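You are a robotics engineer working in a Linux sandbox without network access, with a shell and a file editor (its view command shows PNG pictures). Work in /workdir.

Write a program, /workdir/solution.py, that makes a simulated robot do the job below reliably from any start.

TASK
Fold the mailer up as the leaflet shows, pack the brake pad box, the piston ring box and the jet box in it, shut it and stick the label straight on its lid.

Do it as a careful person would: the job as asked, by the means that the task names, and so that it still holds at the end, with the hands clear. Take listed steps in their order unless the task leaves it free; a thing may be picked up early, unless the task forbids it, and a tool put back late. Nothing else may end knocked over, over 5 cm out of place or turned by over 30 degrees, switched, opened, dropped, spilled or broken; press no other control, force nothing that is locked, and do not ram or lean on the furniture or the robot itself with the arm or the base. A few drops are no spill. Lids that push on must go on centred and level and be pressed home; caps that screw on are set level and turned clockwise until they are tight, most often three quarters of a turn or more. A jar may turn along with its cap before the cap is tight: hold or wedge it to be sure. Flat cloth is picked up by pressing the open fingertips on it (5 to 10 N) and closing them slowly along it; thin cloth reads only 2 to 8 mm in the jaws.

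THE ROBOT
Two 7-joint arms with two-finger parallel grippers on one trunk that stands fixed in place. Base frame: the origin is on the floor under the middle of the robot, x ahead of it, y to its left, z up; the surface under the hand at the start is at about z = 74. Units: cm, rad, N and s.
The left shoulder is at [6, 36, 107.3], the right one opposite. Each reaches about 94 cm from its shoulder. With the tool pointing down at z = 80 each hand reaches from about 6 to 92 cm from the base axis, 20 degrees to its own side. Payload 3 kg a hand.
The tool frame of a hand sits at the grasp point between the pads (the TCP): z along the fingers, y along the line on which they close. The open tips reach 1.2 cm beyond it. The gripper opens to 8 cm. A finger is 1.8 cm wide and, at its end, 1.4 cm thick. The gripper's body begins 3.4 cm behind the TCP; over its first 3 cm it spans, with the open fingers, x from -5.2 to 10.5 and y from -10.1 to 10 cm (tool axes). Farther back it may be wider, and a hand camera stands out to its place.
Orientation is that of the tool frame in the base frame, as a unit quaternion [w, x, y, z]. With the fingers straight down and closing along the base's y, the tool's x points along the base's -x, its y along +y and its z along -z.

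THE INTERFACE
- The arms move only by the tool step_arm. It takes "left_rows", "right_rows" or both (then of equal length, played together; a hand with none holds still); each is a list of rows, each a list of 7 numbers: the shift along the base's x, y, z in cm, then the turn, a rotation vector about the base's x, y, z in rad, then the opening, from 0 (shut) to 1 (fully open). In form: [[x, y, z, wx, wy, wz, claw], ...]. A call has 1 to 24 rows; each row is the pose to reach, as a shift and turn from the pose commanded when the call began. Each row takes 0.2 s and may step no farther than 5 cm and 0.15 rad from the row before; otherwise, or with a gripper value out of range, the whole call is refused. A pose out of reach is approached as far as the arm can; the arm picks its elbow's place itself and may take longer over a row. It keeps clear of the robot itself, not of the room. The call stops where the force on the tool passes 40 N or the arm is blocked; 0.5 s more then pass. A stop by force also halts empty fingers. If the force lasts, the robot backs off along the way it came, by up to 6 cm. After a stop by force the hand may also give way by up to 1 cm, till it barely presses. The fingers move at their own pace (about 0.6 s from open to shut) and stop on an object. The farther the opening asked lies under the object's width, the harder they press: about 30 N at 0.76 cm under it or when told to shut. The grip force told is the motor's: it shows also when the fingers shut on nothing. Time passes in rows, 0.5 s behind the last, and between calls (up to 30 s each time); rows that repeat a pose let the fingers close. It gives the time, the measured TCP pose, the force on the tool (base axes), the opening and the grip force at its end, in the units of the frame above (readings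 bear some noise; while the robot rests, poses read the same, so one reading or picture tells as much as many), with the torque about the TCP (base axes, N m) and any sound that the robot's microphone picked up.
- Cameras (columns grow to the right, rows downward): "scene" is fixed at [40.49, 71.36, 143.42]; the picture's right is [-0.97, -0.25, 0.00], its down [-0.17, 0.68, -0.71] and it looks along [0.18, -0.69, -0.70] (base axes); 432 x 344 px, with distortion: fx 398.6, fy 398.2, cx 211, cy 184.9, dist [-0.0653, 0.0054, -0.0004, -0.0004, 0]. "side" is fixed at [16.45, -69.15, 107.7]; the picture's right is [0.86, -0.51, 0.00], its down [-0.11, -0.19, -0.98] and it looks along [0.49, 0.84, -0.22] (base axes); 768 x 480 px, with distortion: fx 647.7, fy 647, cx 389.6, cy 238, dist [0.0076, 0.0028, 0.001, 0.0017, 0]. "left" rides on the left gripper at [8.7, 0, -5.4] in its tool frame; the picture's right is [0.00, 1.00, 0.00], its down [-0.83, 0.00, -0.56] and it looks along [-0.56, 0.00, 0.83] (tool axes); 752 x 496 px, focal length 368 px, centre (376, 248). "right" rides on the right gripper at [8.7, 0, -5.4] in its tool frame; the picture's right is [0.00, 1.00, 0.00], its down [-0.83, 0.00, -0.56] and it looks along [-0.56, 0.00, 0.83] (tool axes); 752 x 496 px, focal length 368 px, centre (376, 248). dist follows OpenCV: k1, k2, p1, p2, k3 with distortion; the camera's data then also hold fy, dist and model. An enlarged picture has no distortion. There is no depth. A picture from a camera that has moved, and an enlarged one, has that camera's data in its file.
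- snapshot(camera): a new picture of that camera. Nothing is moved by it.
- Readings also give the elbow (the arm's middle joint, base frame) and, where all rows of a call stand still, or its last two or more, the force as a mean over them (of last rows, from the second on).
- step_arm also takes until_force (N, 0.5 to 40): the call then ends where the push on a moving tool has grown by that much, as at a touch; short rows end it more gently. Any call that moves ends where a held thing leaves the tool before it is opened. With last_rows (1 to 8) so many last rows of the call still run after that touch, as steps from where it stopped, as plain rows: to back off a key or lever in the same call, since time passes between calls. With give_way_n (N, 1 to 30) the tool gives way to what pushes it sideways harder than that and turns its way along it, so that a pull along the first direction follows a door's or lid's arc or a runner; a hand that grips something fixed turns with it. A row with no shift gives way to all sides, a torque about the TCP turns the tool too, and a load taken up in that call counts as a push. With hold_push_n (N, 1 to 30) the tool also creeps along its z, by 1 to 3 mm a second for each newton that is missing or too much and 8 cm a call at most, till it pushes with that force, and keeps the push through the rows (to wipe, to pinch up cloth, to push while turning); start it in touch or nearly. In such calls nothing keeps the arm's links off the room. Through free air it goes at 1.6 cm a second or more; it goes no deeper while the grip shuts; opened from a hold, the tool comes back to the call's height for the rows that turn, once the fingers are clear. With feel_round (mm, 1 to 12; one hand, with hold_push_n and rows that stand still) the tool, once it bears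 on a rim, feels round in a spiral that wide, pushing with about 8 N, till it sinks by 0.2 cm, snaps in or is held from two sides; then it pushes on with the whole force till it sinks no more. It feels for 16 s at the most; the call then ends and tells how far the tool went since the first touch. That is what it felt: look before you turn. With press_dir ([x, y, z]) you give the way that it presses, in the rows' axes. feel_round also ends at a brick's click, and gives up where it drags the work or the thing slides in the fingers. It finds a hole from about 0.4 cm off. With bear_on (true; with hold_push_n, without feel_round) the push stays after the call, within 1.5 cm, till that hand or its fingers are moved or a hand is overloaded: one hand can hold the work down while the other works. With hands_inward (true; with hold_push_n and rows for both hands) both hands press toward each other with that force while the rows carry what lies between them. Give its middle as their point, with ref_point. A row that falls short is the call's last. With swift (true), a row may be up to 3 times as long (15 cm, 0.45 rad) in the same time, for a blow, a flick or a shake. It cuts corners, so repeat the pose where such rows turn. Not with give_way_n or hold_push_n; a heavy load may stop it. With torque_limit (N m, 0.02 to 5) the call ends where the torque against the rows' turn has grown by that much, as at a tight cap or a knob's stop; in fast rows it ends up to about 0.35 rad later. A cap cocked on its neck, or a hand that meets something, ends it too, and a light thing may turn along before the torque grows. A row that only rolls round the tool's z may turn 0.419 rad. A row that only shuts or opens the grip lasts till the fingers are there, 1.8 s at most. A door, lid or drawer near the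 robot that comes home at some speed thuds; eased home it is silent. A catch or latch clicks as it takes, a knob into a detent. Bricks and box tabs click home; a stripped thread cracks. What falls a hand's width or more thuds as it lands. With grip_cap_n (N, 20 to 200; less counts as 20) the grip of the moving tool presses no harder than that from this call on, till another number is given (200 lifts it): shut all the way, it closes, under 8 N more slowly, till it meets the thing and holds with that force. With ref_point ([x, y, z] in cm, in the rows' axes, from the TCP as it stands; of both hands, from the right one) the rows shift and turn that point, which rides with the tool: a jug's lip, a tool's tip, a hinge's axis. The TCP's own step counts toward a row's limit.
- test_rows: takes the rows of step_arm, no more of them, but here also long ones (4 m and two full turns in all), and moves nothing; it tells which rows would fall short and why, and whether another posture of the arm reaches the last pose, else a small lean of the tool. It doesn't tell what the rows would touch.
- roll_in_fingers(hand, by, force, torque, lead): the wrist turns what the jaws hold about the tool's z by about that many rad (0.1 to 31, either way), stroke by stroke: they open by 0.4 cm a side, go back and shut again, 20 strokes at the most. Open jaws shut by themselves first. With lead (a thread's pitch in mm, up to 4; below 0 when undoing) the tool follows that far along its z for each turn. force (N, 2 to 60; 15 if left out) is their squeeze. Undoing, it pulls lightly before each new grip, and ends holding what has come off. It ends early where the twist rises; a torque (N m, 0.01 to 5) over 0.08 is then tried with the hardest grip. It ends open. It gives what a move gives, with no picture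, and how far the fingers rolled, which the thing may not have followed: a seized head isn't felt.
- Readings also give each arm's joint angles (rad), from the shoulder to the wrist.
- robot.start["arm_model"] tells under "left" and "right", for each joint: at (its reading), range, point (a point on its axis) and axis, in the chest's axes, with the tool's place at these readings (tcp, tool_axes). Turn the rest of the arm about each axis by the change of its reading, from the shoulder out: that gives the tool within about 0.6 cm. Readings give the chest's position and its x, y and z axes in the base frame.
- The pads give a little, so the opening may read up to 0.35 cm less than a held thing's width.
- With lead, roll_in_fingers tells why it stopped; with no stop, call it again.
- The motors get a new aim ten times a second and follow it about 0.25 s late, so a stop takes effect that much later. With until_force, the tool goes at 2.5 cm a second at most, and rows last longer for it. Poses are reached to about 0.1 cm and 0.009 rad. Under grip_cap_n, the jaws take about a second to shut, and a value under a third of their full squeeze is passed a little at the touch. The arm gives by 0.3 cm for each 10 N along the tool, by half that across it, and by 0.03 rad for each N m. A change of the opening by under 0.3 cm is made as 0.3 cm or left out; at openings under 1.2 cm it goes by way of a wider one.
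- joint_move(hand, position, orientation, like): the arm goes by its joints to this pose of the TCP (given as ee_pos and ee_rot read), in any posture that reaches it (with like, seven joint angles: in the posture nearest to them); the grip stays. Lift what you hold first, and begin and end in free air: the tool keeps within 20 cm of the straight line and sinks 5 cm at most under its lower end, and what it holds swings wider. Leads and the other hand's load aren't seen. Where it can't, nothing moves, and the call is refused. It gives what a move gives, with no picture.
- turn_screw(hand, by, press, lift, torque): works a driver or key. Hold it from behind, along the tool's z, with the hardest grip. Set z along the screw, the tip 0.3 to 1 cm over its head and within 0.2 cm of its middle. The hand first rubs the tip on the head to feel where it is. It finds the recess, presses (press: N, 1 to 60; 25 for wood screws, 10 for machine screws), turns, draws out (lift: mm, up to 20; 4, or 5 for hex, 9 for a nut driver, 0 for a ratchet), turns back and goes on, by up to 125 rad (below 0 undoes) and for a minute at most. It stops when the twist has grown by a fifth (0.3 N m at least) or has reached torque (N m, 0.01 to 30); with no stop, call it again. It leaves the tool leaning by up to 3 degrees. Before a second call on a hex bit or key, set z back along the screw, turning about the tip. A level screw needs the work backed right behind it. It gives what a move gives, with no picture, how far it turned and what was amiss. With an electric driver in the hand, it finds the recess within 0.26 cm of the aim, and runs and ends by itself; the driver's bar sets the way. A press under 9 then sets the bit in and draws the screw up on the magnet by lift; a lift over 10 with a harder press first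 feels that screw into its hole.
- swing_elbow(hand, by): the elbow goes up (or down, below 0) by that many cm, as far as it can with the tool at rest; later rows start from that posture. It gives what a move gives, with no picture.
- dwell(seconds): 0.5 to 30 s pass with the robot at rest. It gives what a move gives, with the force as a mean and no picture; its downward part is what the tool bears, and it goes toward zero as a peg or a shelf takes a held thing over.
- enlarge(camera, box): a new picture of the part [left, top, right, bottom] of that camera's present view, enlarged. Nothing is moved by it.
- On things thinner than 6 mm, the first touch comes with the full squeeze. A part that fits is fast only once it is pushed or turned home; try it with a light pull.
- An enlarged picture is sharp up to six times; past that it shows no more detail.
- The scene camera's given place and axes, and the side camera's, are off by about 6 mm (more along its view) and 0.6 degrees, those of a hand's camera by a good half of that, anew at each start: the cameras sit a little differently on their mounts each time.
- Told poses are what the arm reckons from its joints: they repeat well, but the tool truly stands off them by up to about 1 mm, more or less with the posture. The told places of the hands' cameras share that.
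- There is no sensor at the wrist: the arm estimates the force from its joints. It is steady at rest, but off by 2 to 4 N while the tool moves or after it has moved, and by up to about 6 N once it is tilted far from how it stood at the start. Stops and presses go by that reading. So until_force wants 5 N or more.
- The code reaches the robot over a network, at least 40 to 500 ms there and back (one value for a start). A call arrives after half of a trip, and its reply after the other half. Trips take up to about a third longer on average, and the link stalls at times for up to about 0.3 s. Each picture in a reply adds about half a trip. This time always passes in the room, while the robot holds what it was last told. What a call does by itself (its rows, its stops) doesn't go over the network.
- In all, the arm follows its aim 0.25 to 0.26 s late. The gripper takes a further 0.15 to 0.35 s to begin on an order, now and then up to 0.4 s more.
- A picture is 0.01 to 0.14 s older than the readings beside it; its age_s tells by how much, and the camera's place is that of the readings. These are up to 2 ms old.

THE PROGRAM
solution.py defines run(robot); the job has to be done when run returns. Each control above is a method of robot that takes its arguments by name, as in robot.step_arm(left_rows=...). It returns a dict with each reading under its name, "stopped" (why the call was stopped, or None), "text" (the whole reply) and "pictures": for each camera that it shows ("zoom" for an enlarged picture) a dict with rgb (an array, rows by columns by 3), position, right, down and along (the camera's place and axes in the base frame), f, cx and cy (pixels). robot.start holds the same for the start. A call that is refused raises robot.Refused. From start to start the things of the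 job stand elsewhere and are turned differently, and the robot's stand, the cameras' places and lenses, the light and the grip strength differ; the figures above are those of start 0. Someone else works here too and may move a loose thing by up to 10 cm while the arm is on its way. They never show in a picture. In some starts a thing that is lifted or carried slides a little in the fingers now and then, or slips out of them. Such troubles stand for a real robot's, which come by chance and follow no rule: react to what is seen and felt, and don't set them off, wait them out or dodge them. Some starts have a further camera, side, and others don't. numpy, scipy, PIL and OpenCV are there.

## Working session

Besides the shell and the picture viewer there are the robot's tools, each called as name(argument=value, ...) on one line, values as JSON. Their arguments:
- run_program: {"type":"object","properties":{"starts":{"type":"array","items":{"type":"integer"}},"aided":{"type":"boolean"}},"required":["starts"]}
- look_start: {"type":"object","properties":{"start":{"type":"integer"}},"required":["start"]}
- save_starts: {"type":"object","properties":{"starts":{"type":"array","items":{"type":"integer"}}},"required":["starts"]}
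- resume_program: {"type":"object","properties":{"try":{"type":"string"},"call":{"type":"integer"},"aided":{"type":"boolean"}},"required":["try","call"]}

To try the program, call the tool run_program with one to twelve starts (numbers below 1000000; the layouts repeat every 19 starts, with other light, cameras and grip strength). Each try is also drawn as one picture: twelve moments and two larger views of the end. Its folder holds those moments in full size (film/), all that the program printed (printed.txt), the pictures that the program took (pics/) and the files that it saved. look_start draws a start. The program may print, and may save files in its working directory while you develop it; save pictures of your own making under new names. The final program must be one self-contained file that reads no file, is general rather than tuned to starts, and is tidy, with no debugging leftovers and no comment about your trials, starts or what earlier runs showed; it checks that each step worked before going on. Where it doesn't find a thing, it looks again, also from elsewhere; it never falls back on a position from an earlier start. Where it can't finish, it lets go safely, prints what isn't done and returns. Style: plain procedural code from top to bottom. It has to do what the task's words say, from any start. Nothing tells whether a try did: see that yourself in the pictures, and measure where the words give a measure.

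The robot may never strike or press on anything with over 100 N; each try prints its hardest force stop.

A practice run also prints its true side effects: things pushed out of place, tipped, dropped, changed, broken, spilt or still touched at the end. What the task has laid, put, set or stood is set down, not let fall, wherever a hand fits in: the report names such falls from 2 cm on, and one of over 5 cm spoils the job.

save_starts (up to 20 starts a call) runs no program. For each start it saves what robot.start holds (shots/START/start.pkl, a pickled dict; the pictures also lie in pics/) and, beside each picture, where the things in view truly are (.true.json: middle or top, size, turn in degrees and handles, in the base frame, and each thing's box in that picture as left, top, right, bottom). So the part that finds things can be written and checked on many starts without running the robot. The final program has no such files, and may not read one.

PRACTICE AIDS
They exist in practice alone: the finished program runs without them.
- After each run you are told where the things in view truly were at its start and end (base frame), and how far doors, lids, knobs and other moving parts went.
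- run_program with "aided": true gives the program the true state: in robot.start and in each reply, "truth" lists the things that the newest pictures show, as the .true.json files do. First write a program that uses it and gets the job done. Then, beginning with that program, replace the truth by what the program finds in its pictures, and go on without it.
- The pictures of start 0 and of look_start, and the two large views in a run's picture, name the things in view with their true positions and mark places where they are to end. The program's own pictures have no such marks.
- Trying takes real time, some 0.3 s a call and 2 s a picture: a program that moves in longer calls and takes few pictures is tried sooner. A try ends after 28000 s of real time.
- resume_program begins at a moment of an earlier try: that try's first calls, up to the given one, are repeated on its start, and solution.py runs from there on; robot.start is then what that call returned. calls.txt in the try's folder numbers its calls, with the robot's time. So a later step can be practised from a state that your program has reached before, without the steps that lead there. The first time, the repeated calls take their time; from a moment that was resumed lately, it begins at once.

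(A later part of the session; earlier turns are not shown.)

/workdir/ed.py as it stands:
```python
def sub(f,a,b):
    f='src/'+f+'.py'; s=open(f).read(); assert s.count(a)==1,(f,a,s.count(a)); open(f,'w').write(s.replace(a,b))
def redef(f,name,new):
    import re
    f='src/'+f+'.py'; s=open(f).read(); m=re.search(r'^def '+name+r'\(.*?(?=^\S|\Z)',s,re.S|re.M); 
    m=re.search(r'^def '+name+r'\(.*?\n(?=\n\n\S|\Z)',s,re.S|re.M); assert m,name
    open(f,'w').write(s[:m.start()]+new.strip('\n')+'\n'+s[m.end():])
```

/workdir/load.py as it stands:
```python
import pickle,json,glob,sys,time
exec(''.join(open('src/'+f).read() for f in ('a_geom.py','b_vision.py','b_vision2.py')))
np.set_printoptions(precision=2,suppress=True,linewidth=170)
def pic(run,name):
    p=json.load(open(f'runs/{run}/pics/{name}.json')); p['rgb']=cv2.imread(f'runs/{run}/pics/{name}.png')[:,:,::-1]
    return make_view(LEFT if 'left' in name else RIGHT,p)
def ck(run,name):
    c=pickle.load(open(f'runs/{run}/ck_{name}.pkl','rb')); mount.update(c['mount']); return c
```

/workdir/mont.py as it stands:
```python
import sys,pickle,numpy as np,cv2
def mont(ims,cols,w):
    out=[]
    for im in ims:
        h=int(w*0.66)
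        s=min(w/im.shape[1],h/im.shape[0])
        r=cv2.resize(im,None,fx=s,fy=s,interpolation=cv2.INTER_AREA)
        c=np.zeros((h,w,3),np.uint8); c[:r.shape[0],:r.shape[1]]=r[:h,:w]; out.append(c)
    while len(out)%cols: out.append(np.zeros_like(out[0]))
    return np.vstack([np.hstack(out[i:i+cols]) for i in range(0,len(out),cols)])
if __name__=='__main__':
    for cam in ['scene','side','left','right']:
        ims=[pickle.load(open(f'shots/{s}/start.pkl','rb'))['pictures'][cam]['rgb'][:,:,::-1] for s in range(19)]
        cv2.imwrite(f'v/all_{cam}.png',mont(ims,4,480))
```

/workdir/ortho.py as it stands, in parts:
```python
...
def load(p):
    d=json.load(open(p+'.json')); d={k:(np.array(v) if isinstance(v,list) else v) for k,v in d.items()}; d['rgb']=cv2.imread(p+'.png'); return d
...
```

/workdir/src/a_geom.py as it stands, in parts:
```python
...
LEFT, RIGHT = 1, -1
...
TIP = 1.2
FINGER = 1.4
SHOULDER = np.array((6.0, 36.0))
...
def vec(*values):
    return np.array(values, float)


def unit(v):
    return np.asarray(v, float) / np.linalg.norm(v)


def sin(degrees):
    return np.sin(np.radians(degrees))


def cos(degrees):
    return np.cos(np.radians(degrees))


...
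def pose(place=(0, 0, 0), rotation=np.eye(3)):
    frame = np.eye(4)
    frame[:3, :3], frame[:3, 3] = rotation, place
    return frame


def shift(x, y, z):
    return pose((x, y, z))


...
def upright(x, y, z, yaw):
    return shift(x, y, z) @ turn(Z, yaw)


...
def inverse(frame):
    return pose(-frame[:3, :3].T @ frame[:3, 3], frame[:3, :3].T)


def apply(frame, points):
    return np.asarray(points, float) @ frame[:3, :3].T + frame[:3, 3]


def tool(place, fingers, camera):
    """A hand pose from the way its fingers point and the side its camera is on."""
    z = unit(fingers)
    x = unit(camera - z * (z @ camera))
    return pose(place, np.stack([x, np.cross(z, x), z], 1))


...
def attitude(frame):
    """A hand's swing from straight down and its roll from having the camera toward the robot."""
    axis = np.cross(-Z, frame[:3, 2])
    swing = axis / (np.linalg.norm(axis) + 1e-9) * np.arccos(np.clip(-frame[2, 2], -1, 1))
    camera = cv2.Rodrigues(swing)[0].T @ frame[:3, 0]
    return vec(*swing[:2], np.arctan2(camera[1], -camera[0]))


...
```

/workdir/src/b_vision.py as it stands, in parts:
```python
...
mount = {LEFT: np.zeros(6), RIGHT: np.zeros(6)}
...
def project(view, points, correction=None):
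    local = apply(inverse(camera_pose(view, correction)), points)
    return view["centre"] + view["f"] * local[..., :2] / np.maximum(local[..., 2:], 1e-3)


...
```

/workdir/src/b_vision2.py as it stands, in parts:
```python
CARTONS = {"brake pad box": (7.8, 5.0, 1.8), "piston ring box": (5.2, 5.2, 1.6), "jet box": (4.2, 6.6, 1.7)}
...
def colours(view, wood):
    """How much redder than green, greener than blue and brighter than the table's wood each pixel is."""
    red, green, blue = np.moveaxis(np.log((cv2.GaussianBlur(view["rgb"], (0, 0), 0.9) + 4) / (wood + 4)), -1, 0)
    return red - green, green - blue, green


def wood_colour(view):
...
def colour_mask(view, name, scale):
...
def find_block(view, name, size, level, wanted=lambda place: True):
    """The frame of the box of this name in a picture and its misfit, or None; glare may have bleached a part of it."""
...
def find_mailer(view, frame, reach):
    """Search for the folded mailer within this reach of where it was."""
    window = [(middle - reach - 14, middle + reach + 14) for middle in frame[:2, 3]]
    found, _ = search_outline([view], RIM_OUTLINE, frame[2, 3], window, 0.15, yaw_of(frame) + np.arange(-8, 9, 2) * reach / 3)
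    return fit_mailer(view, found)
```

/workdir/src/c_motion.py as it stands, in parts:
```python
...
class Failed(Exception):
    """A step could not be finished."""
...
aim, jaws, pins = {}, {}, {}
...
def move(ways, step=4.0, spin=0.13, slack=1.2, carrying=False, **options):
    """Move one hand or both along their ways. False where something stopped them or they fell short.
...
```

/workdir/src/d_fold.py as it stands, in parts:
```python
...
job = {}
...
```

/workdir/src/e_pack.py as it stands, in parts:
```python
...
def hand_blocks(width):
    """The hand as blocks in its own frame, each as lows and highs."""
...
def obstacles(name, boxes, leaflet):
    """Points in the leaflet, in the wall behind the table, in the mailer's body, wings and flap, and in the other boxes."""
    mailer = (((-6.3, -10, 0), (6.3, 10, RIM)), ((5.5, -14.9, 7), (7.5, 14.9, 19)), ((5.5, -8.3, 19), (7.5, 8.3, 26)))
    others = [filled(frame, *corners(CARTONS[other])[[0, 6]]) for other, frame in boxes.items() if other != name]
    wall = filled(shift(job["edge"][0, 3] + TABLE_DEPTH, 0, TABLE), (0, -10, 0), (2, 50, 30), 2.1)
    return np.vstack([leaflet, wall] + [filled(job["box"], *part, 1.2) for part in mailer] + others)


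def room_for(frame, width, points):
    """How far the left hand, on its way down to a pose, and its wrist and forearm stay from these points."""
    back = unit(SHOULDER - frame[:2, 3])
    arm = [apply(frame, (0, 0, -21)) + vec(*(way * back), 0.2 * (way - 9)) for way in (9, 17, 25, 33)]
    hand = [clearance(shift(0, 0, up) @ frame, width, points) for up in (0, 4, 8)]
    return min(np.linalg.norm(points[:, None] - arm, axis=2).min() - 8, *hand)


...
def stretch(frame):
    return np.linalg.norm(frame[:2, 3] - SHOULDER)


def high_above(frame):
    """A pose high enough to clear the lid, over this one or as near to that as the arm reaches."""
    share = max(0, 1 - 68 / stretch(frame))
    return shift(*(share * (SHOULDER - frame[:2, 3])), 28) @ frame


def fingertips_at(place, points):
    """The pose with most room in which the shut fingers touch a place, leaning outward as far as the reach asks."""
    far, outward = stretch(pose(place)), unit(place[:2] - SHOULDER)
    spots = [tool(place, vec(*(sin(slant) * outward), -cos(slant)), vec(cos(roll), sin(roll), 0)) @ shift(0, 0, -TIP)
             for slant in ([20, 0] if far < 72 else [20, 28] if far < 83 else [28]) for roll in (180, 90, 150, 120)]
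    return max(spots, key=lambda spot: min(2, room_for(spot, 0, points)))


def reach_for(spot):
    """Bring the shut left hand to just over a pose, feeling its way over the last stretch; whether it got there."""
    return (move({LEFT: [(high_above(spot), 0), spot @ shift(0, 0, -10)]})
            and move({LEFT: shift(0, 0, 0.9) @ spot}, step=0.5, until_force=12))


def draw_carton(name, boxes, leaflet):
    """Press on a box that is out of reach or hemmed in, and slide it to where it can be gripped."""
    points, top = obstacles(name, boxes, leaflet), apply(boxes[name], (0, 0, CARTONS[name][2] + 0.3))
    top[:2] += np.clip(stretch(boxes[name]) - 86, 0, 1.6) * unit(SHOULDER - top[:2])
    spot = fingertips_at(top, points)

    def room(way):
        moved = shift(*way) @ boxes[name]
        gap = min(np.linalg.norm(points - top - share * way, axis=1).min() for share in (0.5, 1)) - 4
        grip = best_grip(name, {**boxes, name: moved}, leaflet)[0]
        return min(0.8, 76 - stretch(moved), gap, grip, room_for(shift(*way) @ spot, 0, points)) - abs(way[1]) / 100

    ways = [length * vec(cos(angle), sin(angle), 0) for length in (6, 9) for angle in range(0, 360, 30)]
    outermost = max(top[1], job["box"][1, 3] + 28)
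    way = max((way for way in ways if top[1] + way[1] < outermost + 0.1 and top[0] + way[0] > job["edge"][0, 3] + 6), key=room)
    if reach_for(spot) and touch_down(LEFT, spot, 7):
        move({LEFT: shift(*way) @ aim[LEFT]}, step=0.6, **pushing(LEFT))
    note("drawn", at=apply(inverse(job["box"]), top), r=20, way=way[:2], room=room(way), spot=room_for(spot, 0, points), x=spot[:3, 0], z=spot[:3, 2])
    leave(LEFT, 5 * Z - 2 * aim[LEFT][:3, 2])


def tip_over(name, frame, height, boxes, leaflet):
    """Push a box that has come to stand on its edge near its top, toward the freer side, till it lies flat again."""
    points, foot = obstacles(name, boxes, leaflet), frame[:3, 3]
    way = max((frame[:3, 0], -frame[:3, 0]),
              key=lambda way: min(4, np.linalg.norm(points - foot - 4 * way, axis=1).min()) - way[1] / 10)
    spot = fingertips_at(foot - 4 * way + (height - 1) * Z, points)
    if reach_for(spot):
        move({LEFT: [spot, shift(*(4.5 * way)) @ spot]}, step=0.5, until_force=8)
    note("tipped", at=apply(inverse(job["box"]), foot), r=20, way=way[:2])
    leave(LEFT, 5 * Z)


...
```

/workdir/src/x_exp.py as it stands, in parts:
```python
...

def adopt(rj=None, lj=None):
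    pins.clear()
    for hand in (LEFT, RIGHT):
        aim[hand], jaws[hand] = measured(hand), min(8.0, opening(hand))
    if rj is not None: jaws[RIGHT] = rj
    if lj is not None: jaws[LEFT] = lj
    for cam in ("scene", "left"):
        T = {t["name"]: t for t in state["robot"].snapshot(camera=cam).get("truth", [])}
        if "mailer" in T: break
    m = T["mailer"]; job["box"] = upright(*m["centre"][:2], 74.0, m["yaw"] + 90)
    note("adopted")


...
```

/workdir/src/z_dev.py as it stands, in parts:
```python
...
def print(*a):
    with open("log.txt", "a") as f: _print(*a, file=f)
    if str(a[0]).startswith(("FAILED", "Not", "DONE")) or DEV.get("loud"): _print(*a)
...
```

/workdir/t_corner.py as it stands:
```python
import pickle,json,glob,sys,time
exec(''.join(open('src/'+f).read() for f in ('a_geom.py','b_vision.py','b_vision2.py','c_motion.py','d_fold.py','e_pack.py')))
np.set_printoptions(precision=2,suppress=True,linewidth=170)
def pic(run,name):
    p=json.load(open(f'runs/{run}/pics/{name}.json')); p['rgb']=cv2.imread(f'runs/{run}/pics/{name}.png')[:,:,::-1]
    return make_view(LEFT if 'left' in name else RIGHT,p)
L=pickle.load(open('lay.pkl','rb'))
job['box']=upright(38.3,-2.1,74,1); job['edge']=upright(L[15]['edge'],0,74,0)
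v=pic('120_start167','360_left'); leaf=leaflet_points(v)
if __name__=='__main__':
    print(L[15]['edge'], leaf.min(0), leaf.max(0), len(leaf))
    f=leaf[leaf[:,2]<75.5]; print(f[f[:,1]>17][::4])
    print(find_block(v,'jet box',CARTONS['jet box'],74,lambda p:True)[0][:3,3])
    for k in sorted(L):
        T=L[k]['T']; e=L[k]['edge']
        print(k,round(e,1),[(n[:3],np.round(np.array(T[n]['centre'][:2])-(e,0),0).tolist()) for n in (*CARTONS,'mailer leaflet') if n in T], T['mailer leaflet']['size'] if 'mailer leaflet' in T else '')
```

```bash
cd /workdir && cat > t_c2.py <<'E'
exec(open('t_corner.py').read().split("if __name__")[0])
fr=find_block(v,'jet box',CARTONS['jet box'],74,lambda p:True)[0]; boxes={'jet box':fr}
pts=obstacles('jet box',boxes,leaf)
top=apply(fr,(0,0,CARTONS['jet box'][2]+0.3)); top[:2]+=np.clip(stretch(fr)-86,0,1.6)*unit(SHOULDER-top[:2]); print(top,stretch(fr),CARTONS)
s=fingertips_at(top,pts); print('old',room_for(s,0,pts),s[:3,0],s[:3,2])
def lowest(frame):
    b=hand_blocks(0)[:5]; c=np.array([[ (x,y,z) for x in q[:,0] for y in q[:,1] for z in q[:,2]] for q in b]).reshape(-1,3)
    return apply(frame,c)[:,2].min()-74
out=unit(top[:2]-SHOULDER); side=vec(-out[1],out[0])
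R=[]
t=time.time()
near=pts[np.linalg.norm(pts[:,:2]-top[:2],axis=1)<40]; print(len(pts),len(near))
for dx,dy in ((0,0),(-1.2,0),(-1.2,1.5)):
  for slant in (28,35):
    for aside in (0,12,24):
      for roll in range(210,19,-15):
        z=vec(*(sin(slant)*out-sin(aside)*side),0); z[2]=-np.sqrt(1-z@z)
        sp=tool(top+(dx,dy,0),z,vec(cos(roll),sin(roll),0))@shift(0,0,-TIP)
        R.append((min(room_for(sp,0,near),lowest(sp)),lowest(sp),dx,dy,slant,aside,roll))
print(time.time()-t,len(R))
for d in ((0,0),(-1.2,0),(-1.2,1.5)):
    for r in sorted([r for r in R if r[2:4]==d],reverse=True)[:7]: print(np.array(r))
E
python3 t_c2.py
```

```text
[89.57 30.   76.  ] 83.7876164065658 {'brake pad box': (7.8, 5.0, 1.8), 'piston ring box': (5.2, 5.2, 1.6), 'jet box': (4.2, 6.6, 1.7)}
old -0.9998625736882829 [-0.39  0.89 -0.24] [ 0.47 -0.03 -0.88]
9219 4949
2.6743364334106445 234
[ -0.05   0.12   0.     0.    35.     0.   120.  ]
[-0.17 -0.09  0.    0.   35.    0.   90.  ]
[ -0.18  -0.13   0.     0.    35.     0.   105.  ]
[-0.25 -0.14  0.    0.   35.    0.   75.  ]
[ -0.38  -0.38   0.     0.    28.    24.   165.  ]
[ -0.44   0.73   0.     0.    35.     0.   135.  ]
[ -0.57   0.09   0.     0.    35.    12.   120.  ]
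[  0.24   0.73  -1.2    0.    35.     0.   135.  ]
[  0.1    0.12  -1.2    0.    35.     0.   120.  ]
[-0.12  0.73 -1.2   0.   28.   12.   60.  ]
[ -0.14   0.58  -1.2    0.    28.    12.   135.  ]
[ -0.23  -0.23  -1.2    0.    35.    12.   105.  ]
[-0.3   1.22 -1.2   0.   28.    0.   75.  ]
[ -0.32  -0.13  -1.2    0.    35.     0.   105.  ]
[  0.69   0.73  -1.2    1.5   35.     0.   135.  ]
[  0.12   0.12  -1.2    1.5   35.     0.   120.  ]
[  0.05   0.6   -1.2    1.5   28.    12.   150.  ]
[  0.04   0.58  -1.2    1.5   28.    12.   135.  ]
[ -0.08   0.03  -1.2    1.5   35.     0.   150.  ]
[ -0.12   1.91  -1.2    1.5   28.     0.   135.  ]
[ -0.14  -0.14  -1.2    1.5   28.    24.   180.  ]
```

```bash
cd /workdir && python3 - <<'E'
exec(open('ed.py').read())
redef('e_pack','fingertips_at','''def fingertips_at(place, points):
    """The pose and jaw width with most room for touching a place, leaning outward as far as the reach asks.

    The fingers are shut; or they are open and the right one alone touches, which keeps the hand off the leaflet.
    """
    far, outward = stretch(pose(place)), vec(*unit(place[:2] - SHOULDER), 0)
    leans = [sin(slant) * outward - cos(slant) * Z for slant in ([20, 0] if far < 72 else [20, 28] if far < 83 else [28])]
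    spots = [(tool(place, lean, vec(cos(roll), sin(roll), 0)) @ shift(0, 0, -TIP), 0) for lean in leans for roll in (180, 90, 150, 120)]
    spots += [(tool(place, lean, -outward) @ shift(0, 4 + FINGER / 2, -TIP), 8) for lean in leans]
    return max(spots, key=lambda spot: min(2 - spot[1] / 8, room_for(*spot, points)))
''')
redef('e_pack','reach_for','''def reach_for(spot, width):
    """Bring the left hand to just over a pose, feeling its way over the last stretch; whether it got there."""
    there = (move({LEFT: [(high_above(spot), width), spot @ shift(0, 0, -10)]})
             and move({LEFT: shift(0, 0, 0.9) @ spot}, step=0.3, until_force=12))
    job["barred"] = 0 if there else job.get("barred", 0) + 1
    if job["barred"] > 2:
        raise Failed("a box lies where the hand cannot get at it")
    return there
''')
sub('e_pack','''    spot = fingertips_at(top, points)
''','''    spot, width = fingertips_at(top, points)
''')
sub('e_pack','room_for(shift(*way) @ spot, 0, points))','room_for(shift(*way) @ spot, width, points))')
sub('e_pack','if reach_for(spot) and touch_down','if reach_for(spot, width) and touch_down')
sub('e_pack','spot=room_for(spot, 0, points), x=','spot=room_for(spot, width, points), w=width, x=')
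sub('e_pack','''    spot = fingertips_at(foot - 4 * way + (height - 1) * Z, points)
    if reach_for(spot):''','''    spot, width = fingertips_at(foot - 4 * way + (height - 1) * Z, points)
    if reach_for(spot, width):''')
E
cat > t_c2.py <<'E'
exec(open('t_corner.py').read().split("if __name__")[0])
fr=find_block(v,'jet box',CARTONS['jet box'],74,lambda p:True)[0]
for y in (40,36,33,31,30,29,28,27,26,22,15,5):
    row=[]
    for x in (74,78,82,85,88,90,92):
        f=upright(x,y,74,75); pts=obstacles('jet box',{'jet box':f},leaf)
        top=apply(f,(0,0,2.0)); top[:2]+=np.clip(stretch(f)-86,0,1.6)*unit(SHOULDER-top[:2])
        if y<26 and x>79: row.append('    -    '); continue
        s,w=fingertips_at(top,pts); row.append('%5.1f %s'%(room_for(s,w,pts),'one' if w else '%3d'%np.degrees(attitude(s)[2])))
    print(y,*row)
E
python3 t_c2.py
```

```text
40  10.4   0   7.7   0   6.0   0   4.9   0   2.5   0   1.5   0  -0.1 one
36   8.4   0   5.1   0   2.5   0   3.1  31   1.3  33   1.5 one  -0.3   0
33   7.9   0   4.2   0   3.4  90   2.5  33   2.2 one   1.3 one  -0.4 one
31   7.9   0   4.2   0   2.4  90   1.8  63   0.4 one   0.3 one  -0.4 one
30   7.9   0   4.2   0   2.5  31   1.4  63  -0.1 one  -0.4 one  -0.5 one
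29   7.5   0   4.1   0   2.1  63   0.7  63  -0.3  90  -1.2 one  -1.5 one
28   7.0   0   4.0   0   1.3  32   0.0  32  -0.8  90  -1.3  63  -1.8 one
27   6.6   0   3.4   0   1.3 one  -0.3  32  -1.3  61  -1.5  63  -2.0  63
26   6.2   0   2.7   0   1.2 one  -0.8  32  -1.5  63  -1.7  63  -2.2 one
22   5.9   0   2.1   0     -         -         -         -         -    
15   3.9  -1   2.0   0     -         -         -         -         -    
5   2.1 one   1.0  -1     -         -         -         -         -    
```

```bash
cd /workdir && python3 - <<'E'
exec(open('ed.py').read())
sub('e_pack','shift(0, 4 + FINGER / 2, -TIP), 8)','shift(0, 6, -TIP), 8)')
E
python3 t_c2.py; ls runs/093_start110 | grep ck_ | grep -v 'ck_[0-9]' | tr '\n' ' '; python3 build.py "adopt(None,None);pack" 093_start110 let_go_of_front_wallRIGHT '{"boxes":True}'
```

```text
40  10.4   0   7.7   0   6.0   0   4.9   0   2.5   0   1.5   0   0.0 one
36   8.4   0   5.1   0   2.5   0   3.1  31   1.3  33   1.5 one  -0.3   0
33   7.9   0   4.2   0   3.4  90   2.5  33   2.3 one   1.3 one  -0.5 one
31   7.9   0   4.2   0   2.4  90   1.8  63   1.5 one   1.1 one  -0.5 one
30   7.9   0   4.2   0   2.5  31   1.4  63   0.7 one   0.6 one  -0.5 one
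29   7.5   0   4.1   0   2.1  63   1.0 one  -0.0 one  -0.4 one  -0.5 one
28   7.0   0   4.0   0   1.3  32   0.4 one  -0.5 one  -1.0 one  -1.1 one
27   6.6   0   3.4   0   1.3 one  -0.3  32  -1.0 one  -1.5 one  -1.7 one
26   6.2   0   2.7   0   1.2 one  -0.8  32  -1.3 one  -1.7  63  -2.2 one
22   5.9   0   2.1   0     -         -         -         -         -    
15   3.9  -1   2.0   0     -         -         -         -         -    
5   1.5 one   1.0  -1     -         -         -         -         -    
ck_crease_back_wall.pkl ck_drag_to_edge.pkl ck_fold_back_ears.pkl ck_fold_front_ears.pkl ck_hold_front_wallRIGHT.pkl ck_let_go_of_front_wallRIGHT.pkl ck_let_go_of_wallLEFT.pkl ck_let_go_of_wallRIGHT.pkl ck_locate_label.pkl ck_make_room.pkl ck_raise_side_wallLEFT.pkl ck_raise_side_wallRIGHT.pkl ck_release_back_wallLEFT.pkl ck_roll_side_wallLEFT.pkl ck_roll_side_wallRIGHT.pkl ck_slide_back.pkl ck_survey.pkl ck_take_front_wall.pkl resume 093_start110 call 276
```

resume_program(try="120_start167", call=299, aided=true)

```text
start 167: the program ran to its end; ended at 748 s after 31 calls; force stops 0; side effects: none; picture: runs/125_start167/film.png
truly, at the start (base frame, cm): mailer middle [43.2, 6.8, 74.1], turned -109.0 degrees; brake pad box middle [60.4, 23.3, 74.9], turned -96.0 degrees; mailer inside top [43.6, 6.7, 74.3], turned -109.0 degrees; piston ring box middle [70.8, 23.2, 74.8], turned -87.0 degrees; jet box middle [82.4, 29.2, 74.8], turned 73.0 degrees; label middle [60.0, -25.7, 81.5], turned -76.0 degrees; label feeder middle [63.9, -24.7, 77.7], turned -76.0 degrees; mailer left inner wall middle [50.0, 26.8, 74.1], turned to 0.0 degrees (shut 90.0, open 0.0); mailer right lid wing middle [57.8, -10.2, 74.1], turned to 0.0 degrees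 (shut 90.0, open 0.0); mailer left wall top middle [48.7, 23.2, 74.1], turned to 0.0 degrees (shut 90.0, open 0.0); mailer left outer wall middle [47.5, 19.5, 74.1], turned to 0.0 degrees (shut 90.0, open 0.0); mailer tuck flap middle [70.1, -2.3, 74.1], turned to -0.0 degrees (shut 90.0, open 0.0); mailer left front ear middle [38.1, 21.5, 74.1], turned to -0.0 degrees (shut 90.0, open 0.0); mailer right back ear middle [48.3, -7.9, 74.1], turned to 0.0 degrees (shut 90.0, open 0.0); mailer lid middle [61.4, 0.6, 74.1], turned to -0.0 degrees (shut 90.0, open 0.0); mailer leaflet middle [87.6, 2.0, 88.5], turned -90.0 degrees
truly, at the end (base frame, cm): mailer middle [38.3, -2.1, 74.1], turned -89.0 degrees; brake pad box middle [38.7, 1.5, 75.2], turned -89.0 degrees; mailer inside top [38.7, -2.1, 74.3], turned -89.0 degrees; piston ring box middle [40.7, -5.2, 75.1], turned 2.0 degrees; jet box middle [90.2, 29.4, 74.8], turned 75.0 degrees; label middle [60.0, -25.7, 81.5], turned -76.0 degrees; mailer tuck flap middle [45.0, -2.0, 96.4], turned to 0.0 degrees (shut 90.0, open 0.0); mailer lid middle [44.7, -2.0, 87.2], turned to -1.1 degrees (shut 90.0, open 0.0); mailer right lid wing middle [45.0, -13.3, 87.3], turned to -1.1 degrees (shut 90.0, open 0.0); mailer left lid wing middle [44.6, 9.4, 87.3], turned to -1.0 degrees (shut 90.0, open 0.0); mailer right wall top middle [38.5, -11.6, 81.3], turned to 89.5 degrees (shut 90.0, open 0.0); mailer left wall top middle [38.2, 7.4, 81.3], turned to 89.5 degrees (shut 90.0, open 0.0); mailer front wall middle [32.2, -2.2, 77.7], turned to 90.0 degrees (shut 90.0, open 0.0); mailer right front ear middle [35.1, -11.6, 77.6], turned to 89.9 degrees (shut 90.0, open 0.0); mailer right inner wall middle [38.5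, -11.2, 77.8], turned to 90.0 degrees (shut 90.0, open 0.0); mailer right outer wall middle [38.5, -11.9, 77.7], turned to 89.6 degrees (shut 90.0, open 0.0)
truly, parts that move: mailer left inner wall turns from 90 (shut) to 0 (open) degrees: 0 at the start, 0 to 110.2 on the way, 90 at the end; mailer right lid wing turns from 90 (shut) to 0 (open) degrees: 0 at the start, -4.7 to 0.1 on the way, -1.1 at the end; mailer left wall top turns from 90 (shut) to 0 (open) degrees: 0 at the start, -0.3 to 99.1 on the way, 89.5 at the end; mailer left outer wall turns from 90 (shut) to 0 (open) degrees: 0 at the start, -0.5 to 90.7 on the way, 89.6 at the end; mailer tuck flap turns from 90 (shut) to 0 (open) degrees: -0 at the start, -0 to 0.1 on the way, 0 at the end; mailer left front ear turns from 90 (shut) to 0 (open) degrees: -0 at the start, -41.1 to 172 on the way, 90 at the end; mailer right back ear turns from 90 (shut) to 0 (open) degrees: 0 at the start, 0 to 172 on the way, 89.8 at the end; mailer lid turns from 90 (shut) to 0 (open) degrees: -0 at the start, -6.8 to 2.4 on the way, -1.1 at the end
FAILED in pack the folded mailer was not found [1566, 1410]
```

```bash
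cd /workdir && sed -E 's/ (B|F|[LR](i|t|be|fe|o))=[0-9]+//g' runs/125_start167/log.txt | cut -c1-260
```

```text
[279] adopted: M=[0.  0.  0.1 0.  0. ] b[0.46, 3.59, 1.2] p[2.35, -3.14, 1.1] | L[ 0  1 -1] 5.77 R[0 0 1] 7.98
[288] chosen: M=[ 0.4 -0.3  0.1 -0.1  0. ] b[0.46, 3.59, 1.2] p[2.35, -3.14, 1.1] | L[ 1  0 -1] 7.98 R[1 0 0] 7.98 rooms=[-0.6] standing=0 leaf=5220
[294] drawn: M=[ 0.4 -0.3  0.1 -0.1  0. ] b[0.46, 3.59, 1.2] p[2.35, -3.14, 1.1] | L[1 0 0] 0.00 R[ 0 -1  1] 7.98 way=[-9.  0.] room=0.8 spot=2.34 w=0 x=[-0.8  0.5 -0.3] z=[ 0.3 -0.  -0.9]
FAILED in pack the folded mailer was not found [1566, 1410]
[307] failed: M=[ 0.4 -0.3  0.1 -0.1  0. ] b[0.46, 3.59, 1.2] p[2.35, -3.14, 1.1] | L[1 1 0] 7.98 R[0 0 1] 7.98
```

```bash
cd /workdir && ls runs/125_start167/pics | grep 'left.png' | tr '\n' ' '; sed -n '/^def find_mailer/,/^def find_block/p' src/b_vision2.py | head -60; cat > t_x.py <<'E'
exec(open('load.py').read())
import os
names=sorted(f[:-4] for f in os.listdir('runs/125_start167/pics') if f.endswith('left.png'))[-7:]
for mode in ('ck','zero'):
    c=ck('125_start167','279')
    if mode=='zero':
        for h in mount: mount[h]=mount[h]*0
    print(mode,mount[LEFT])
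    for n in names:
        v=pic('125_start167',n); f,s=find_mailer(v,c['job']['box'],3); print('  ',n,v['told'][:3,3],f[:2,3],round(s,2))
E
python3 t_x.py
```

```text
350_left.png 352_left.png 354_left.png 356_left.png 369_left.png 372_left.png 374_left.png 376_left.png def find_mailer(view, frame, reach):
    """Search for the folded mailer within this reach of where it was."""
    window = [(middle - reach - 14, middle + reach + 14) for middle in frame[:2, 3]]
    found, _ = search_outline([view], RIM_OUTLINE, frame[2, 3], window, 0.15, yaw_of(frame) + np.arange(-8, 9, 2) * reach / 3)
    return fit_mailer(view, found)
ck [-0.09 -0.06  0.22  0.   -0.    0.01]
   352_left [ 26.53  -0.27 110.75] [37.92 -1.87] 0.6
   354_left [ 26.45   2.7  113.71] [37.92 -2.1 ] 0.6
   356_left [ 39.63  25.16 119.26] [40.06 -1.69] 0.7
   369_left [ 26.36   0.11 110.8 ] [37.93 -1.89] 0.6
   372_left [ 26.35   0.11 110.8 ] [37.93 -1.89] 0.6
   374_left [ 26.18   3.02 113.78] [37.93 -2.12] 0.6
   376_left [ 26.34  -3.03 112.76] [37.93 -2.17] 0.59
zero [-0. -0.  0.  0. -0.  0.]
   352_left [ 26.53  -0.27 110.75] [37.95 -1.9 ] 0.9
   354_left [ 26.45   2.7  113.71] [37.97 -1.91] 0.79
   356_left [ 39.63  25.16 119.26] [40.17 -1.84] 0.7
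   369_left [ 26.36   0.11 110.8 ] [37.96 -1.93] 0.88
   372_left [ 26.35   0.11 110.8 ] [37.96 -1.94] 0.87
   374_left [ 26.18   3.02 113.78] [37.98 -1.94] 0.75
   376_left [ 26.34  -3.03 112.76] [37.93 -1.96] 0.95
```

```bash
cd /workdir && python3 - <<'E'
exec(open('ed.py').read())
sub('x_exp','''def adopt(rj=None, lj=None):
    pins.clear()
''','''def adopt(rj=None, lj=None):
    pins.clear()
    for h in mount: mount[h] = mount[h] * 0
''')
E
python3 build.py "adopt(None,None);pack" 093_start110 let_go_of_front_wallRIGHT '{"boxes":True}'
```

```text
resume 093_start110 call 276
```

resume_program(try="120_start167", call=310, aided=true)

```text
start 167: the program ran to its end; ended at 857 s after 70 calls; force stops 0; side effects: none; picture: runs/126_start167/film.png
truly, at the start (base frame, cm): mailer middle [43.2, 6.8, 74.1], turned -109.0 degrees; brake pad box middle [60.4, 23.3, 74.9], turned -96.0 degrees; mailer inside top [43.6, 6.7, 74.3], turned -109.0 degrees; piston ring box middle [70.8, 23.2, 74.8], turned -87.0 degrees; jet box middle [82.4, 29.2, 74.8], turned 73.0 degrees; label middle [60.0, -25.7, 81.5], turned -76.0 degrees; label feeder middle [63.9, -24.7, 77.7], turned -76.0 degrees; mailer left inner wall middle [50.0, 26.8, 74.1], turned to 0.0 degrees (shut 90.0, open 0.0); mailer right lid wing middle [57.8, -10.2, 74.1], turned to 0.0 degrees (shut 90.0, open 0.0); mailer left wall top middle [48.7, 23.2, 74.1], turned to 0.0 degrees (shut 90.0, open 0.0); mailer left outer wall middle [47.5, 19.5, 74.1], turned to 0.0 degrees (shut 90.0, open 0.0); mailer tuck flap middle [70.1, -2.3, 74.1], turned to -0.0 degrees (shut 90.0, open 0.0); mailer left front ear middle [38.1, 21.5, 74.1], turned to -0.0 degrees (shut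 90.0, open 0.0); mailer right back ear middle [48.3, -7.9, 74.1], turned to 0.0 degrees (shut 90.0, open 0.0); mailer lid middle [61.4, 0.6, 74.1], turned to -0.0 degrees (shut 90.0, open 0.0); mailer leaflet middle [87.6, 2.0, 88.5], turned -90.0 degrees
truly, at the end (base frame, cm): mailer middle [38.3, -1.9, 74.1], turned -89.0 degrees; brake pad box middle [38.8, 1.7, 75.2], turned -90.0 degrees; mailer inside top [38.7, -1.8, 74.3], turned -89.0 degrees; piston ring box middle [40.7, -5.0, 75.1], turned 1.0 degrees; jet box middle [35.2, -4.8, 75.1], turned -179.0 degrees; label middle [60.0, -25.7, 81.5], turned -76.0 degrees; mailer right lid wing middle [44.9, -13.1, 87.3], turned to -1.1 degrees (shut 90.0, open 0.0); mailer left lid wing middle [44.6, 9.6, 87.3], turned to -1.0 degrees (shut 90.0, open 0.0); mailer tuck flap middle [45.0, -1.8, 96.4], turned to 0.0 degrees (shut 90.0, open 0.0); mailer right wall top middle [38.4, -11.4, 81.3], turned to 89.5 degrees (shut 90.0, open 0.0); mailer left wall top middle [38.2, 7.7, 81.3], turned to 89.5 degrees (shut 90.0, open 0.0); mailer right outer wall middle [38.5, -11.7, 77.7], turned to 89.6 degrees (shut 90.0, open 0.0); mailer left outer wall middle [38.2, 8.0, 77.7], turned to 89.6 degrees (shut 90.0, open 0.0); mailer left front ear middle [34.8, 7.6, 77.6], turned to 90.0 degrees (shut 90.0, open 0.0); mailer lid middle [44.7, -1.8, 87.2], turned to -1.0 degrees (shut 90.0, open 0.0); mailer right front ear middle [35.1, -11.4, 77.6], turned to 89.9 degrees (shut 90.0, open 0.0)
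truly, parts that move: mailer left inner wall turns from 90 (shut) to 0 (open) degrees: 0 at the start, 0 to 90 on the way, 90 at the end; mailer right lid wing turns from 90 (shut) to 0 (open) degrees: 0 at the start, -1.1 to 0 on the way, -1.1 at the end; mailer left wall top turns from 90 (shut) to 0 (open) degrees: 0 at the start, 0 to 89.5 on the way, 89.5 at the end; mailer left outer wall turns from 90 (shut) to 0 (open) degrees: 0 at the start, 0 to 89.6 on the way, 89.6 at the end; mailer tuck flap turns from 90 (shut) to 0 (open) degrees: -0 at the start, -0 to -0 on the way, 0 at the end; mailer left front ear turns from 90 (shut) to 0 (open) degrees: -0 at the start, -0 to 90 on the way, 90 at the end; mailer right back ear turns from 90 (shut) to 0 (open) degrees: 0 at the start, 0 to 89.8 on the way, 89.8 at the end; mailer lid turns from 90 (shut) to 0 (open) degrees: -0 at the start, -1.1 to -0 on the way, -1 at the end
DONE 346
```

```bash
cd /workdir && sed -E 's/ (B|F|[LR](i|t|be|fe|o))=[0-9]+//g' runs/126_start167/log.txt | cut -c1-260
```

```text
[279] adopted: M=[0.  0.  0.1 0.  0. ] b[0.46, 3.59, 1.2] p[2.35, -3.14, 1.1] | L[ 0 -1  0] 7.98 R[0 0 1] 7.98
[284] chosen: M=[ 0.3 -0.2  0.1 -0.5  0. ] b[0.46, 3.59, 1.2] p[2.35, -3.14, 1.1] | L[0 1 0] 7.98 R[0 1 1] 7.98 rooms=[-2.1] standing=0 leaf=5220
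[292] drawn: M=[ 0.3 -0.2  0.1 -0.5  0. ] b[0.46, 3.59, 1.2] p[2.35, -3.14, 1.1] | L[ 1 -1  6] 8.01 R[0 1 1] 7.98 way=[-9.  0.] room=0.14 spot=1.18 w=8 x=[-0.9  0.1 -0.5] z=[ 0.5 -0.  -0.9]
[299] chosen: M=[ 0.3 -0.2  0.1 -0.5  0. ] b[0.46, 3.59, 1.2] p[2.35, -3.14, 1.1] | L[0 1 0] 7.98 R[1 0 2] 7.98 rooms=[-0.1] standing=0 leaf=5220
[307] drawn: M=[ 0.3 -0.2  0.1 -0.5  0. ] b[0.46, 3.59, 1.2] p[2.35, -3.14, 1.1] | L[3 0 7] 0.00 R[0 1 1] 7.98 way=[-6.  0.] room=0.8 spot=3.01 w=0 x=[-0.8  0.5 -0.3] z=[ 0.3 -0.  -0.9]
[316] chosen: M=[ 0.4 -0.1  0.1 -0.5  0. ] b[0.46, 3.59, 1.2] p[2.35, -3.14, 1.1] | L[-1  0  0] 7.94 R[0 0 0] 7.98 rooms=[0.2] standing=0 leaf=5220
[323] hover: M=[ 0.4 -0.1  0.1 -0.5  0. ] b[0.46, 3.59, 1.2] p[2.35, -3.14, 1.1] | L[1 0 0] 7.94 R[2 0 0] 7.98 xy=[75.1 28.9 74. ] yaw=76.5 misfit=0.03
[333] lowered: M=[ 0.4 -0.1  0.1 -0.5  0. ] b[0.56, 3.59, 1.2] p[2.35, -3.14, 1.1] j[-3.14, -2.55, 2.8] | L[-1  1  2] 6.40 R[1 0 1] 7.98
before l j[0.33, -0.78, 0.03, 2.74, 0.02, 1.18, -1.21] e[ -9  41 136] f[0 0 0] r j[0.24, -0.77, -0.02, 2.74, -0.01, 1.17, -1.35] e[-10 -40 136] f[0 0 0]
by joints l j[0.37, -0.78, -0.0, 2.74, -0.0, 1.18, -1.18] e[ -9  42 136] f[0 1 0] r j[0.24, -0.77, -0.02, 2.74, -0.01, 1.17, -1.35] e[-10 -40 136] f[-1  1  0]
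[343] brake pad box: M=[ 0.3 -0.2  0.1 -0.1  0. ] b[0.56, 3.59, 1.2] p[2.35, -3.14, 1.1] j[-3.15, -2.85, 1.1] | L[ 0  0 -1] 8.01 R[ 0  1 -1] 7.98 misfits=[0.8 0.9] at0=[0.6 3.5 0.3]
[344] piston ring box: M=[ 0.3 -0.2  0.1 -0.1  0. ] b[0.56, 3.59, 1.2] p[2.35, -3.14, 1.1] j[-3.15, -2.85, 1.1] | L[ 0  0 -1] 8.01 R[ 0  1 -1] 7.98 misfits=[0.6 0.7] at0=[ 2.4 -3.2  0.3]
[345] jet box: M=[ 0.3 -0.2  0.1 -0.1  0. ] b[0.56, 3.59, 1.2] p[2.35, -3.14, 1.1] j[-3.15, -2.85, 1.1] | L[ 0  0 -1] 8.01 R[ 0  1 -1] 7.98 misfits=[5.9 2.8] at0=0
DONE 346
```

```bash
cd /workdir && sed -n '/^def colours/,/^def find_label/p' src/b_vision2.py | head -120; cat > t_x.py <<'E'
exec(open('load.py').read())
import os
from mont import *
names=sorted(f[:-4] for f in os.listdir('runs/126_start167/pics') if f.endswith('left.png'))[-2:]
ims=[]
for n in names:
    v=pic('126_start167',n); m=colour_mask(v,'jet box',10)
    a=np.uint8(v['rgb'][:,:,::-1]).copy(); b=a.copy(); b[m>0]=(255,0,255)
    ys,xs=np.nonzero(m); cx,cy=int(np.median(xs)),int(np.median(ys))
    for im in (a,b): ims.append(cv2.resize(im[max(0,cy-60):cy+60,cx-80:cx+80],(400,300)))
cv2.imwrite('v/a.png',np.hstack(ims))
E
python3 t_x.py
```

```text
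def colours(view, wood):
    """How much redder than green, greener than blue and brighter than the table's wood each pixel is."""
    red, green, blue = np.moveaxis(np.log((cv2.GaussianBlur(view["rgb"], (0, 0), 0.9) + 4) / (wood + 4)), -1, 0)
    return red - green, green - blue, green


def wood_colour(view):
    red, green, blue = np.moveaxis(cv2.GaussianBlur(view["rgb"], (0, 0), 2) + 1, -1, 0)
    brown = (red > 1.05 * green) & (red < 1.6 * green) & (green > 1.25 * blue)
    brown[int(FINGER_ROW * len(brown)):] = False
    if brown.sum() < 500:
        return np.median(view["rgb"], (0, 1))
    darker = brown & (green < 1.35 * np.percentile(green[brown], 15))
    return np.median(view["rgb"][darker], 0)


def disc(pixels):
    return cv2.getStructuringElement(cv2.MORPH_ELLIPSE, (2 * int(pixels / 2) + 1,) * 2)


def colour_mask(view, name, scale):
    redder, greener, brighter = colours(view, wood_colour(view))
    if name == "brake pad box":
        return (redder > 0.32) & (greener < -0.1)
    if name == "jet box":
        deep = cv2.medianBlur(np.uint8((greener > 0.4) & (brighter > 0) & (redder < 0.2)), 3)
        return (deep > 0) | (greener > 0.17) & (brighter > 0.8) & (redder < 0.1) & (cv2.dilate(deep, disc(3 * scale)) > 0)
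    deep = cv2.morphologyEx(np.uint8(redder + greener < -1.15), cv2.MORPH_OPEN, disc(3))
    return (redder + greener < -0.8) & (cv2.dilate(deep, disc(5 * scale)) > 0)


def fit_block(view, blob, size, level):
    """Fit a block that stands at this level to the outline of a blob; its frame and the misfit in cm."""
    ways = np.array([(cos(a), sin(a)) for a in range(0, 360, 10)])
    reach = (blob @ ways.T).max(0)
    middle = on_level(view, (blob.max(0) + blob.min(0)) / 2, level + size[2] / 2)
    scale = view["f"] / np.linalg.norm(middle - view["told"][:3, 3])

    def misses(n):
        pixels = project(view, apply(upright(n[0], n[1], level, n[2]), corners(size)))
        return np.append((pixels @ ways.T).max(0) + n[3] - reach, n[3])

    best = min((least_squares(misses, (*middle[:2], yaw, 0), loss="soft_l1", x_scale=(1, 1, 10, 1), max_nfev=25)
                for yaw in (-60, 0, 60)), key=lambda fit: fit.cost)
    return upright(*best.x[:2], level, wrap(best.x[2], 180)), np.sqrt(np.mean(best.fun ** 2)) / scale


def find_block(view, name, size, level, wanted=lambda place: True):
    """The frame of the box of this name in a picture and its misfit, or None; glare may have bleached a part of it."""
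    scale = view["f"] / (view["told"][2, 3] - level)
    coloured = cv2.medianBlur(np.uint8(colour_mask(view, name, scale)), 3)
    _, greener, brighter = colours(view, wood_colour(view))
    near = cv2.distanceTransform(1 - coloured, cv2.DIST_L2, 3) < 4 * scale
    bleached = near & (brighter > np.where(greener < -0.15, 0.4, 1.0))
    found = []
    for mask in (coloured, coloured | bleached):
        mask = cv2.morphologyEx(mask, cv2.MORPH_CLOSE, disc(0.7 * scale))
        for line in cv2.findContours(mask, cv2.RETR_EXTERNAL, cv2.CHAIN_APPROX_NONE)[0]:
            blob = cv2.convexHull(line)[:, 0].astype(float)
            flat = on_level(view, blob, level + size[2])
            area = cv2.contourArea(np.float32(flat[:, :2]))
            tinted = coloured[cv2.fillConvexPoly(np.zeros_like(mask), np.int32(blob), 1) > 0].mean()
            sized = 0.6 * size[0] * size[1] < area < 2.5 * np.prod(size) / min(size)
            if len(blob) > 3 and sized and tinted > 0.2 and wanted(flat.mean(0)):
                found.append(fit_block(view, blob, size, level))
    return min(found, key=lambda fit: fit[1], default=None)


LABEL_OUTLINE = edge_points([corners(LABEL)[[0, 1, 2, 3, 0], :2]], 0.0, 0.25)


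def find_label(view, level, window, yaws=range(-60, 61, 4)):
```

View /workdir/v/a.png

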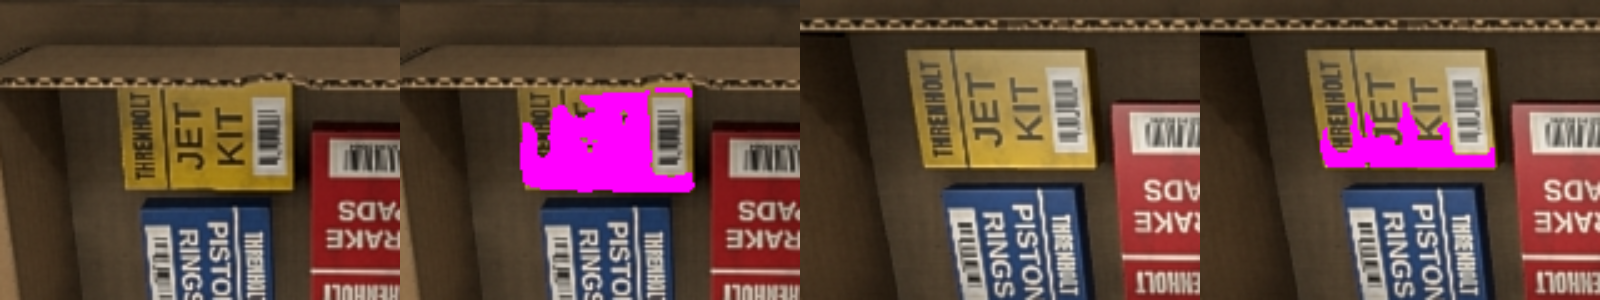

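```bash
cd /workdir && cat > t_x.py <<'E'
exec(open('t_corner.py').read().split("L=pickle")[0])
import os
def views():
  for d in sorted(glob.glob('runs/1[12][90]_start1[5-7]*'))+['runs/126_start167','runs/117_start146']:
    run=d[5:]
    if run[:3] not in('119','120','126','117'): continue
    names=sorted(f[:-5] for f in os.listdir(d+'/pics') if f.endswith('left.json'))
    P=[json.load(open(f'{d}/pics/{n}.json')) for n in names]
    for i,p in enumerate(P):
        if i and 111.5<p['position'][2]<112.1 and 110.5<P[i-1]['position'][2]<111.1 and 5.5<p['position'][1]-P[i-1]['position'][1]<7.5:
            yield run,names[i-1],names[i]
out=[]
for run,a,b in views():
    va,vb=pic(run,a),pic(run,b); c=va['told'][:3,3]
    fr,s=find_mailer(va,upright(c[0]+11.7,c[1]-2,74,0),3); out.append((run,a,b,fr))
pickle.dump(out,open('v/corner.pkl','wb')); print(len(out))
E
python3 t_x.py; cat > t_y.py <<'E'
exec(open('t_corner.py').read().split("L=pickle")[0])
ims=[]
for run,a,b,fr in pickle.load(open('v/corner.pkl','rb')):
    job['box']=fr; row=[]
    for n in (b,a):
        v=pic(run,n); f=find_block(v,'jet box',CARTONS['jet box'],74.3,in_mailer)
        row.append('   none        ' if not f else '%.2f %s'%(f[1],apply(inverse(fr),f[0][:3,3])[:2].round(1)))
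        if n==b:
            p=project(v,apply(fr,[(-2.7,-2.7,2)]))[0].astype(int); ims.append(cv2.resize(np.uint8(v['rgb'][p[1]-45:p[1]+45,p[0]-60:p[0]+60,::-1]),(200,150)))
            R,G,B=colours(v,wood_colour(v)); q=project(v,apply(fr,[(-4.2,-1.0,2),(-4.2,-3,2),(-4.2,-5,2),(-3,-7.5,.3),(-4.2,0.9,.3)])).astype(int)
            info=' G '+str(G[q[:,1],q[:,0]])+' B '+str(B[q[:,1],q[:,0]])
    print(run[4:],*row,info)
from mont import *
cv2.imwrite('v/a.png',mont(ims,8,200))
E
python3 t_y.py
```

```text
26
start152 0.20 [-0.1 -3. ] 0.09 [-1.9 -2.8]  G [ 0.01  0.16  0.23 -0.07 -0.05] B [ 0.48  0.57  0.47 -0.02  0.02]
start153 0.23 [-2.1 -3. ] 0.10 [-2.  -2.9]  G [ 0.13  0.41  0.5  -0.02 -0.03] B [ 0.68  0.76  0.56 -0.15 -0.02]
start154 0.29 [-0.2 -3.1] 0.10 [-2.  -2.7]  G [ 0.08  0.32  0.45 -0.06 -0.05] B [ 0.37  0.81  0.7  -0.11 -0.05]
start155 0.24 [-2.  -2.9] 0.10 [-2.  -2.7]  G [ 0.05  0.32  0.64 -0.03 -0.02] B [ 0.34  0.63  0.5  -0.24 -0.11]
start156 0.30 [-0.5 -3.1] 0.11 [-2.2 -2.9]  G [ 0.03  0.2   0.3  -0.04 -0.04] B [1.06 0.99 0.89 0.02 0.15]
start157 0.24 [-2.1 -3. ] 0.09 [-2.  -2.8]  G [ 0.1   0.39  0.66 -0.02 -0.02] B [ 0.79  0.77  0.55 -0.19 -0.12]
start158 0.20 [-2.  -2.9] 0.10 [-1.9 -2.8]  G [ 0.07  0.31  0.39 -0.04 -0.05] B [ 0.6   0.71  0.63 -0.01 -0.02]
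start159 0.26 [-2.  -3.3] 0.08 [-2.1 -3.1]  G [ 0.17  0.26  0.48 -0.04 -0.05] B [ 0.36  0.62  0.63 -0.24 -0.13]
start160 0.30 [ 0.  -3.3] 0.08 [-2.1 -2.9]  G [-0.01  0.24  0.34 -0.04 -0.05] B [ 0.75  0.84  0.69 -0.15 -0.06]
start161 0.27 [-2.1 -2.9] 0.09 [-2.2 -2.8]  G [ 0.29  0.39  0.51 -0.03 -0.04] B [ 0.88  0.83  0.75 -0.17 -0.15]
start162 0.26 [-1.9 -3.6] 0.08 [-1.9 -3.2]  G [ 0.17  0.27  0.43  0.   -0.01] B [ 0.74  0.59  0.38 -0.24 -0.19]
start163 0.15 [-2. -3.] 0.08 [-1.9 -2.9]  G [ 0.33  0.48  0.56 -0.04 -0.03] B [ 0.74  0.54  0.57 -0.09 -0.07]
start164 0.24 [-2.  -3.3] 0.12 [-2.1 -3.3]  G [ 0.18  0.32  0.46 -0.03 -0.03] B [ 0.74  0.63  0.55 -0.14 -0.03]
start165 0.30 [-2.1 -3.1] 0.12 [-1.9 -2.8]  G [ 0.09  0.3   0.48 -0.02 -0.04] B [ 0.86  0.8   0.71 -0.19 -0.11]
start166 0.21 [-1.8 -3. ] 0.09 [-2.  -2.9]  G [ 0.13  0.57  0.58 -0.04 -0.05] B [-0.14 -0.16 -0.21 -0.14 -0.04]
start169 0.16 [-2.1 -3. ] 0.09 [-2.  -2.7]  G [ 0.23  0.36  0.55 -0.    0.01] B [ 0.19  0.64  0.54 -0.32 -0.18]
start170 0.19 [-2.1 -3. ] 0.08 [-2.  -2.8]  G [ 0.14  0.4   0.52  0.03 -0.  ] B [ 0.44  0.73  0.5  -0.27 -0.16]
start167 0.59 [-2.7 -2.7] 0.28 [-2.7 -2.7]  G [-0.28  0.11  0.04 -0.03 -0.06] B [ 1.2   0.94  0.62 -0.21 -0.09]
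start146 0.23 [-3.2 -4.7] 0.17 [-2.9 -4.4]  G [ 0.62  0.22  0.3  -0.28  0.01] B [0.26 0.82 0.6  0.48 0.35]
start146 0.26 [-3.3 -4.8] 0.17 [-3.  -4.4]  G [ 0.72  0.25  0.29 -0.29 -0.02] B [0.2  0.79 0.61 0.76 0.37]
start146 0.43 [-3.3 -4.8] 0.17 [-3.  -4.4]  G [ 0.85  0.21  0.29 -0.29 -0.02] B [-0.14  0.86  0.66  0.65  0.28]
start146 0.38 [-3.3 -3.8] 0.17 [-3.  -3.4]  G [-0.12  0.12  0.4   0.33 -0.03] B [0.67 0.61 0.78 0.2  0.15]
start146 0.18 [-3.4 -3.7] 0.15 [-3.  -3.4]  G [-0.13  0.17  0.38  0.37 -0.03] B [0.64 0.54 0.81 0.3  0.2 ]
start146 0.17 [-3.4 -3.7] 0.15 [-3.  -3.4]  G [-0.14  0.07  0.46  0.25 -0.04] B [0.7  0.56 0.79 0.37 0.22]
start146 0.25 [-2.2 -3.6] 0.07 [-2.2 -3.4]  G [ 0.08  0.33  0.4   0.28 -0.03] B [0.96 0.89 0.73 0.1  0.2 ]
start146 0.25 [-2.2 -2.8] 0.07 [-2.2 -2.5]  G [ 0.08  0.39  0.48 -0.03 -0.  ] B [0.72 0.9  0.74 0.   0.04]
```

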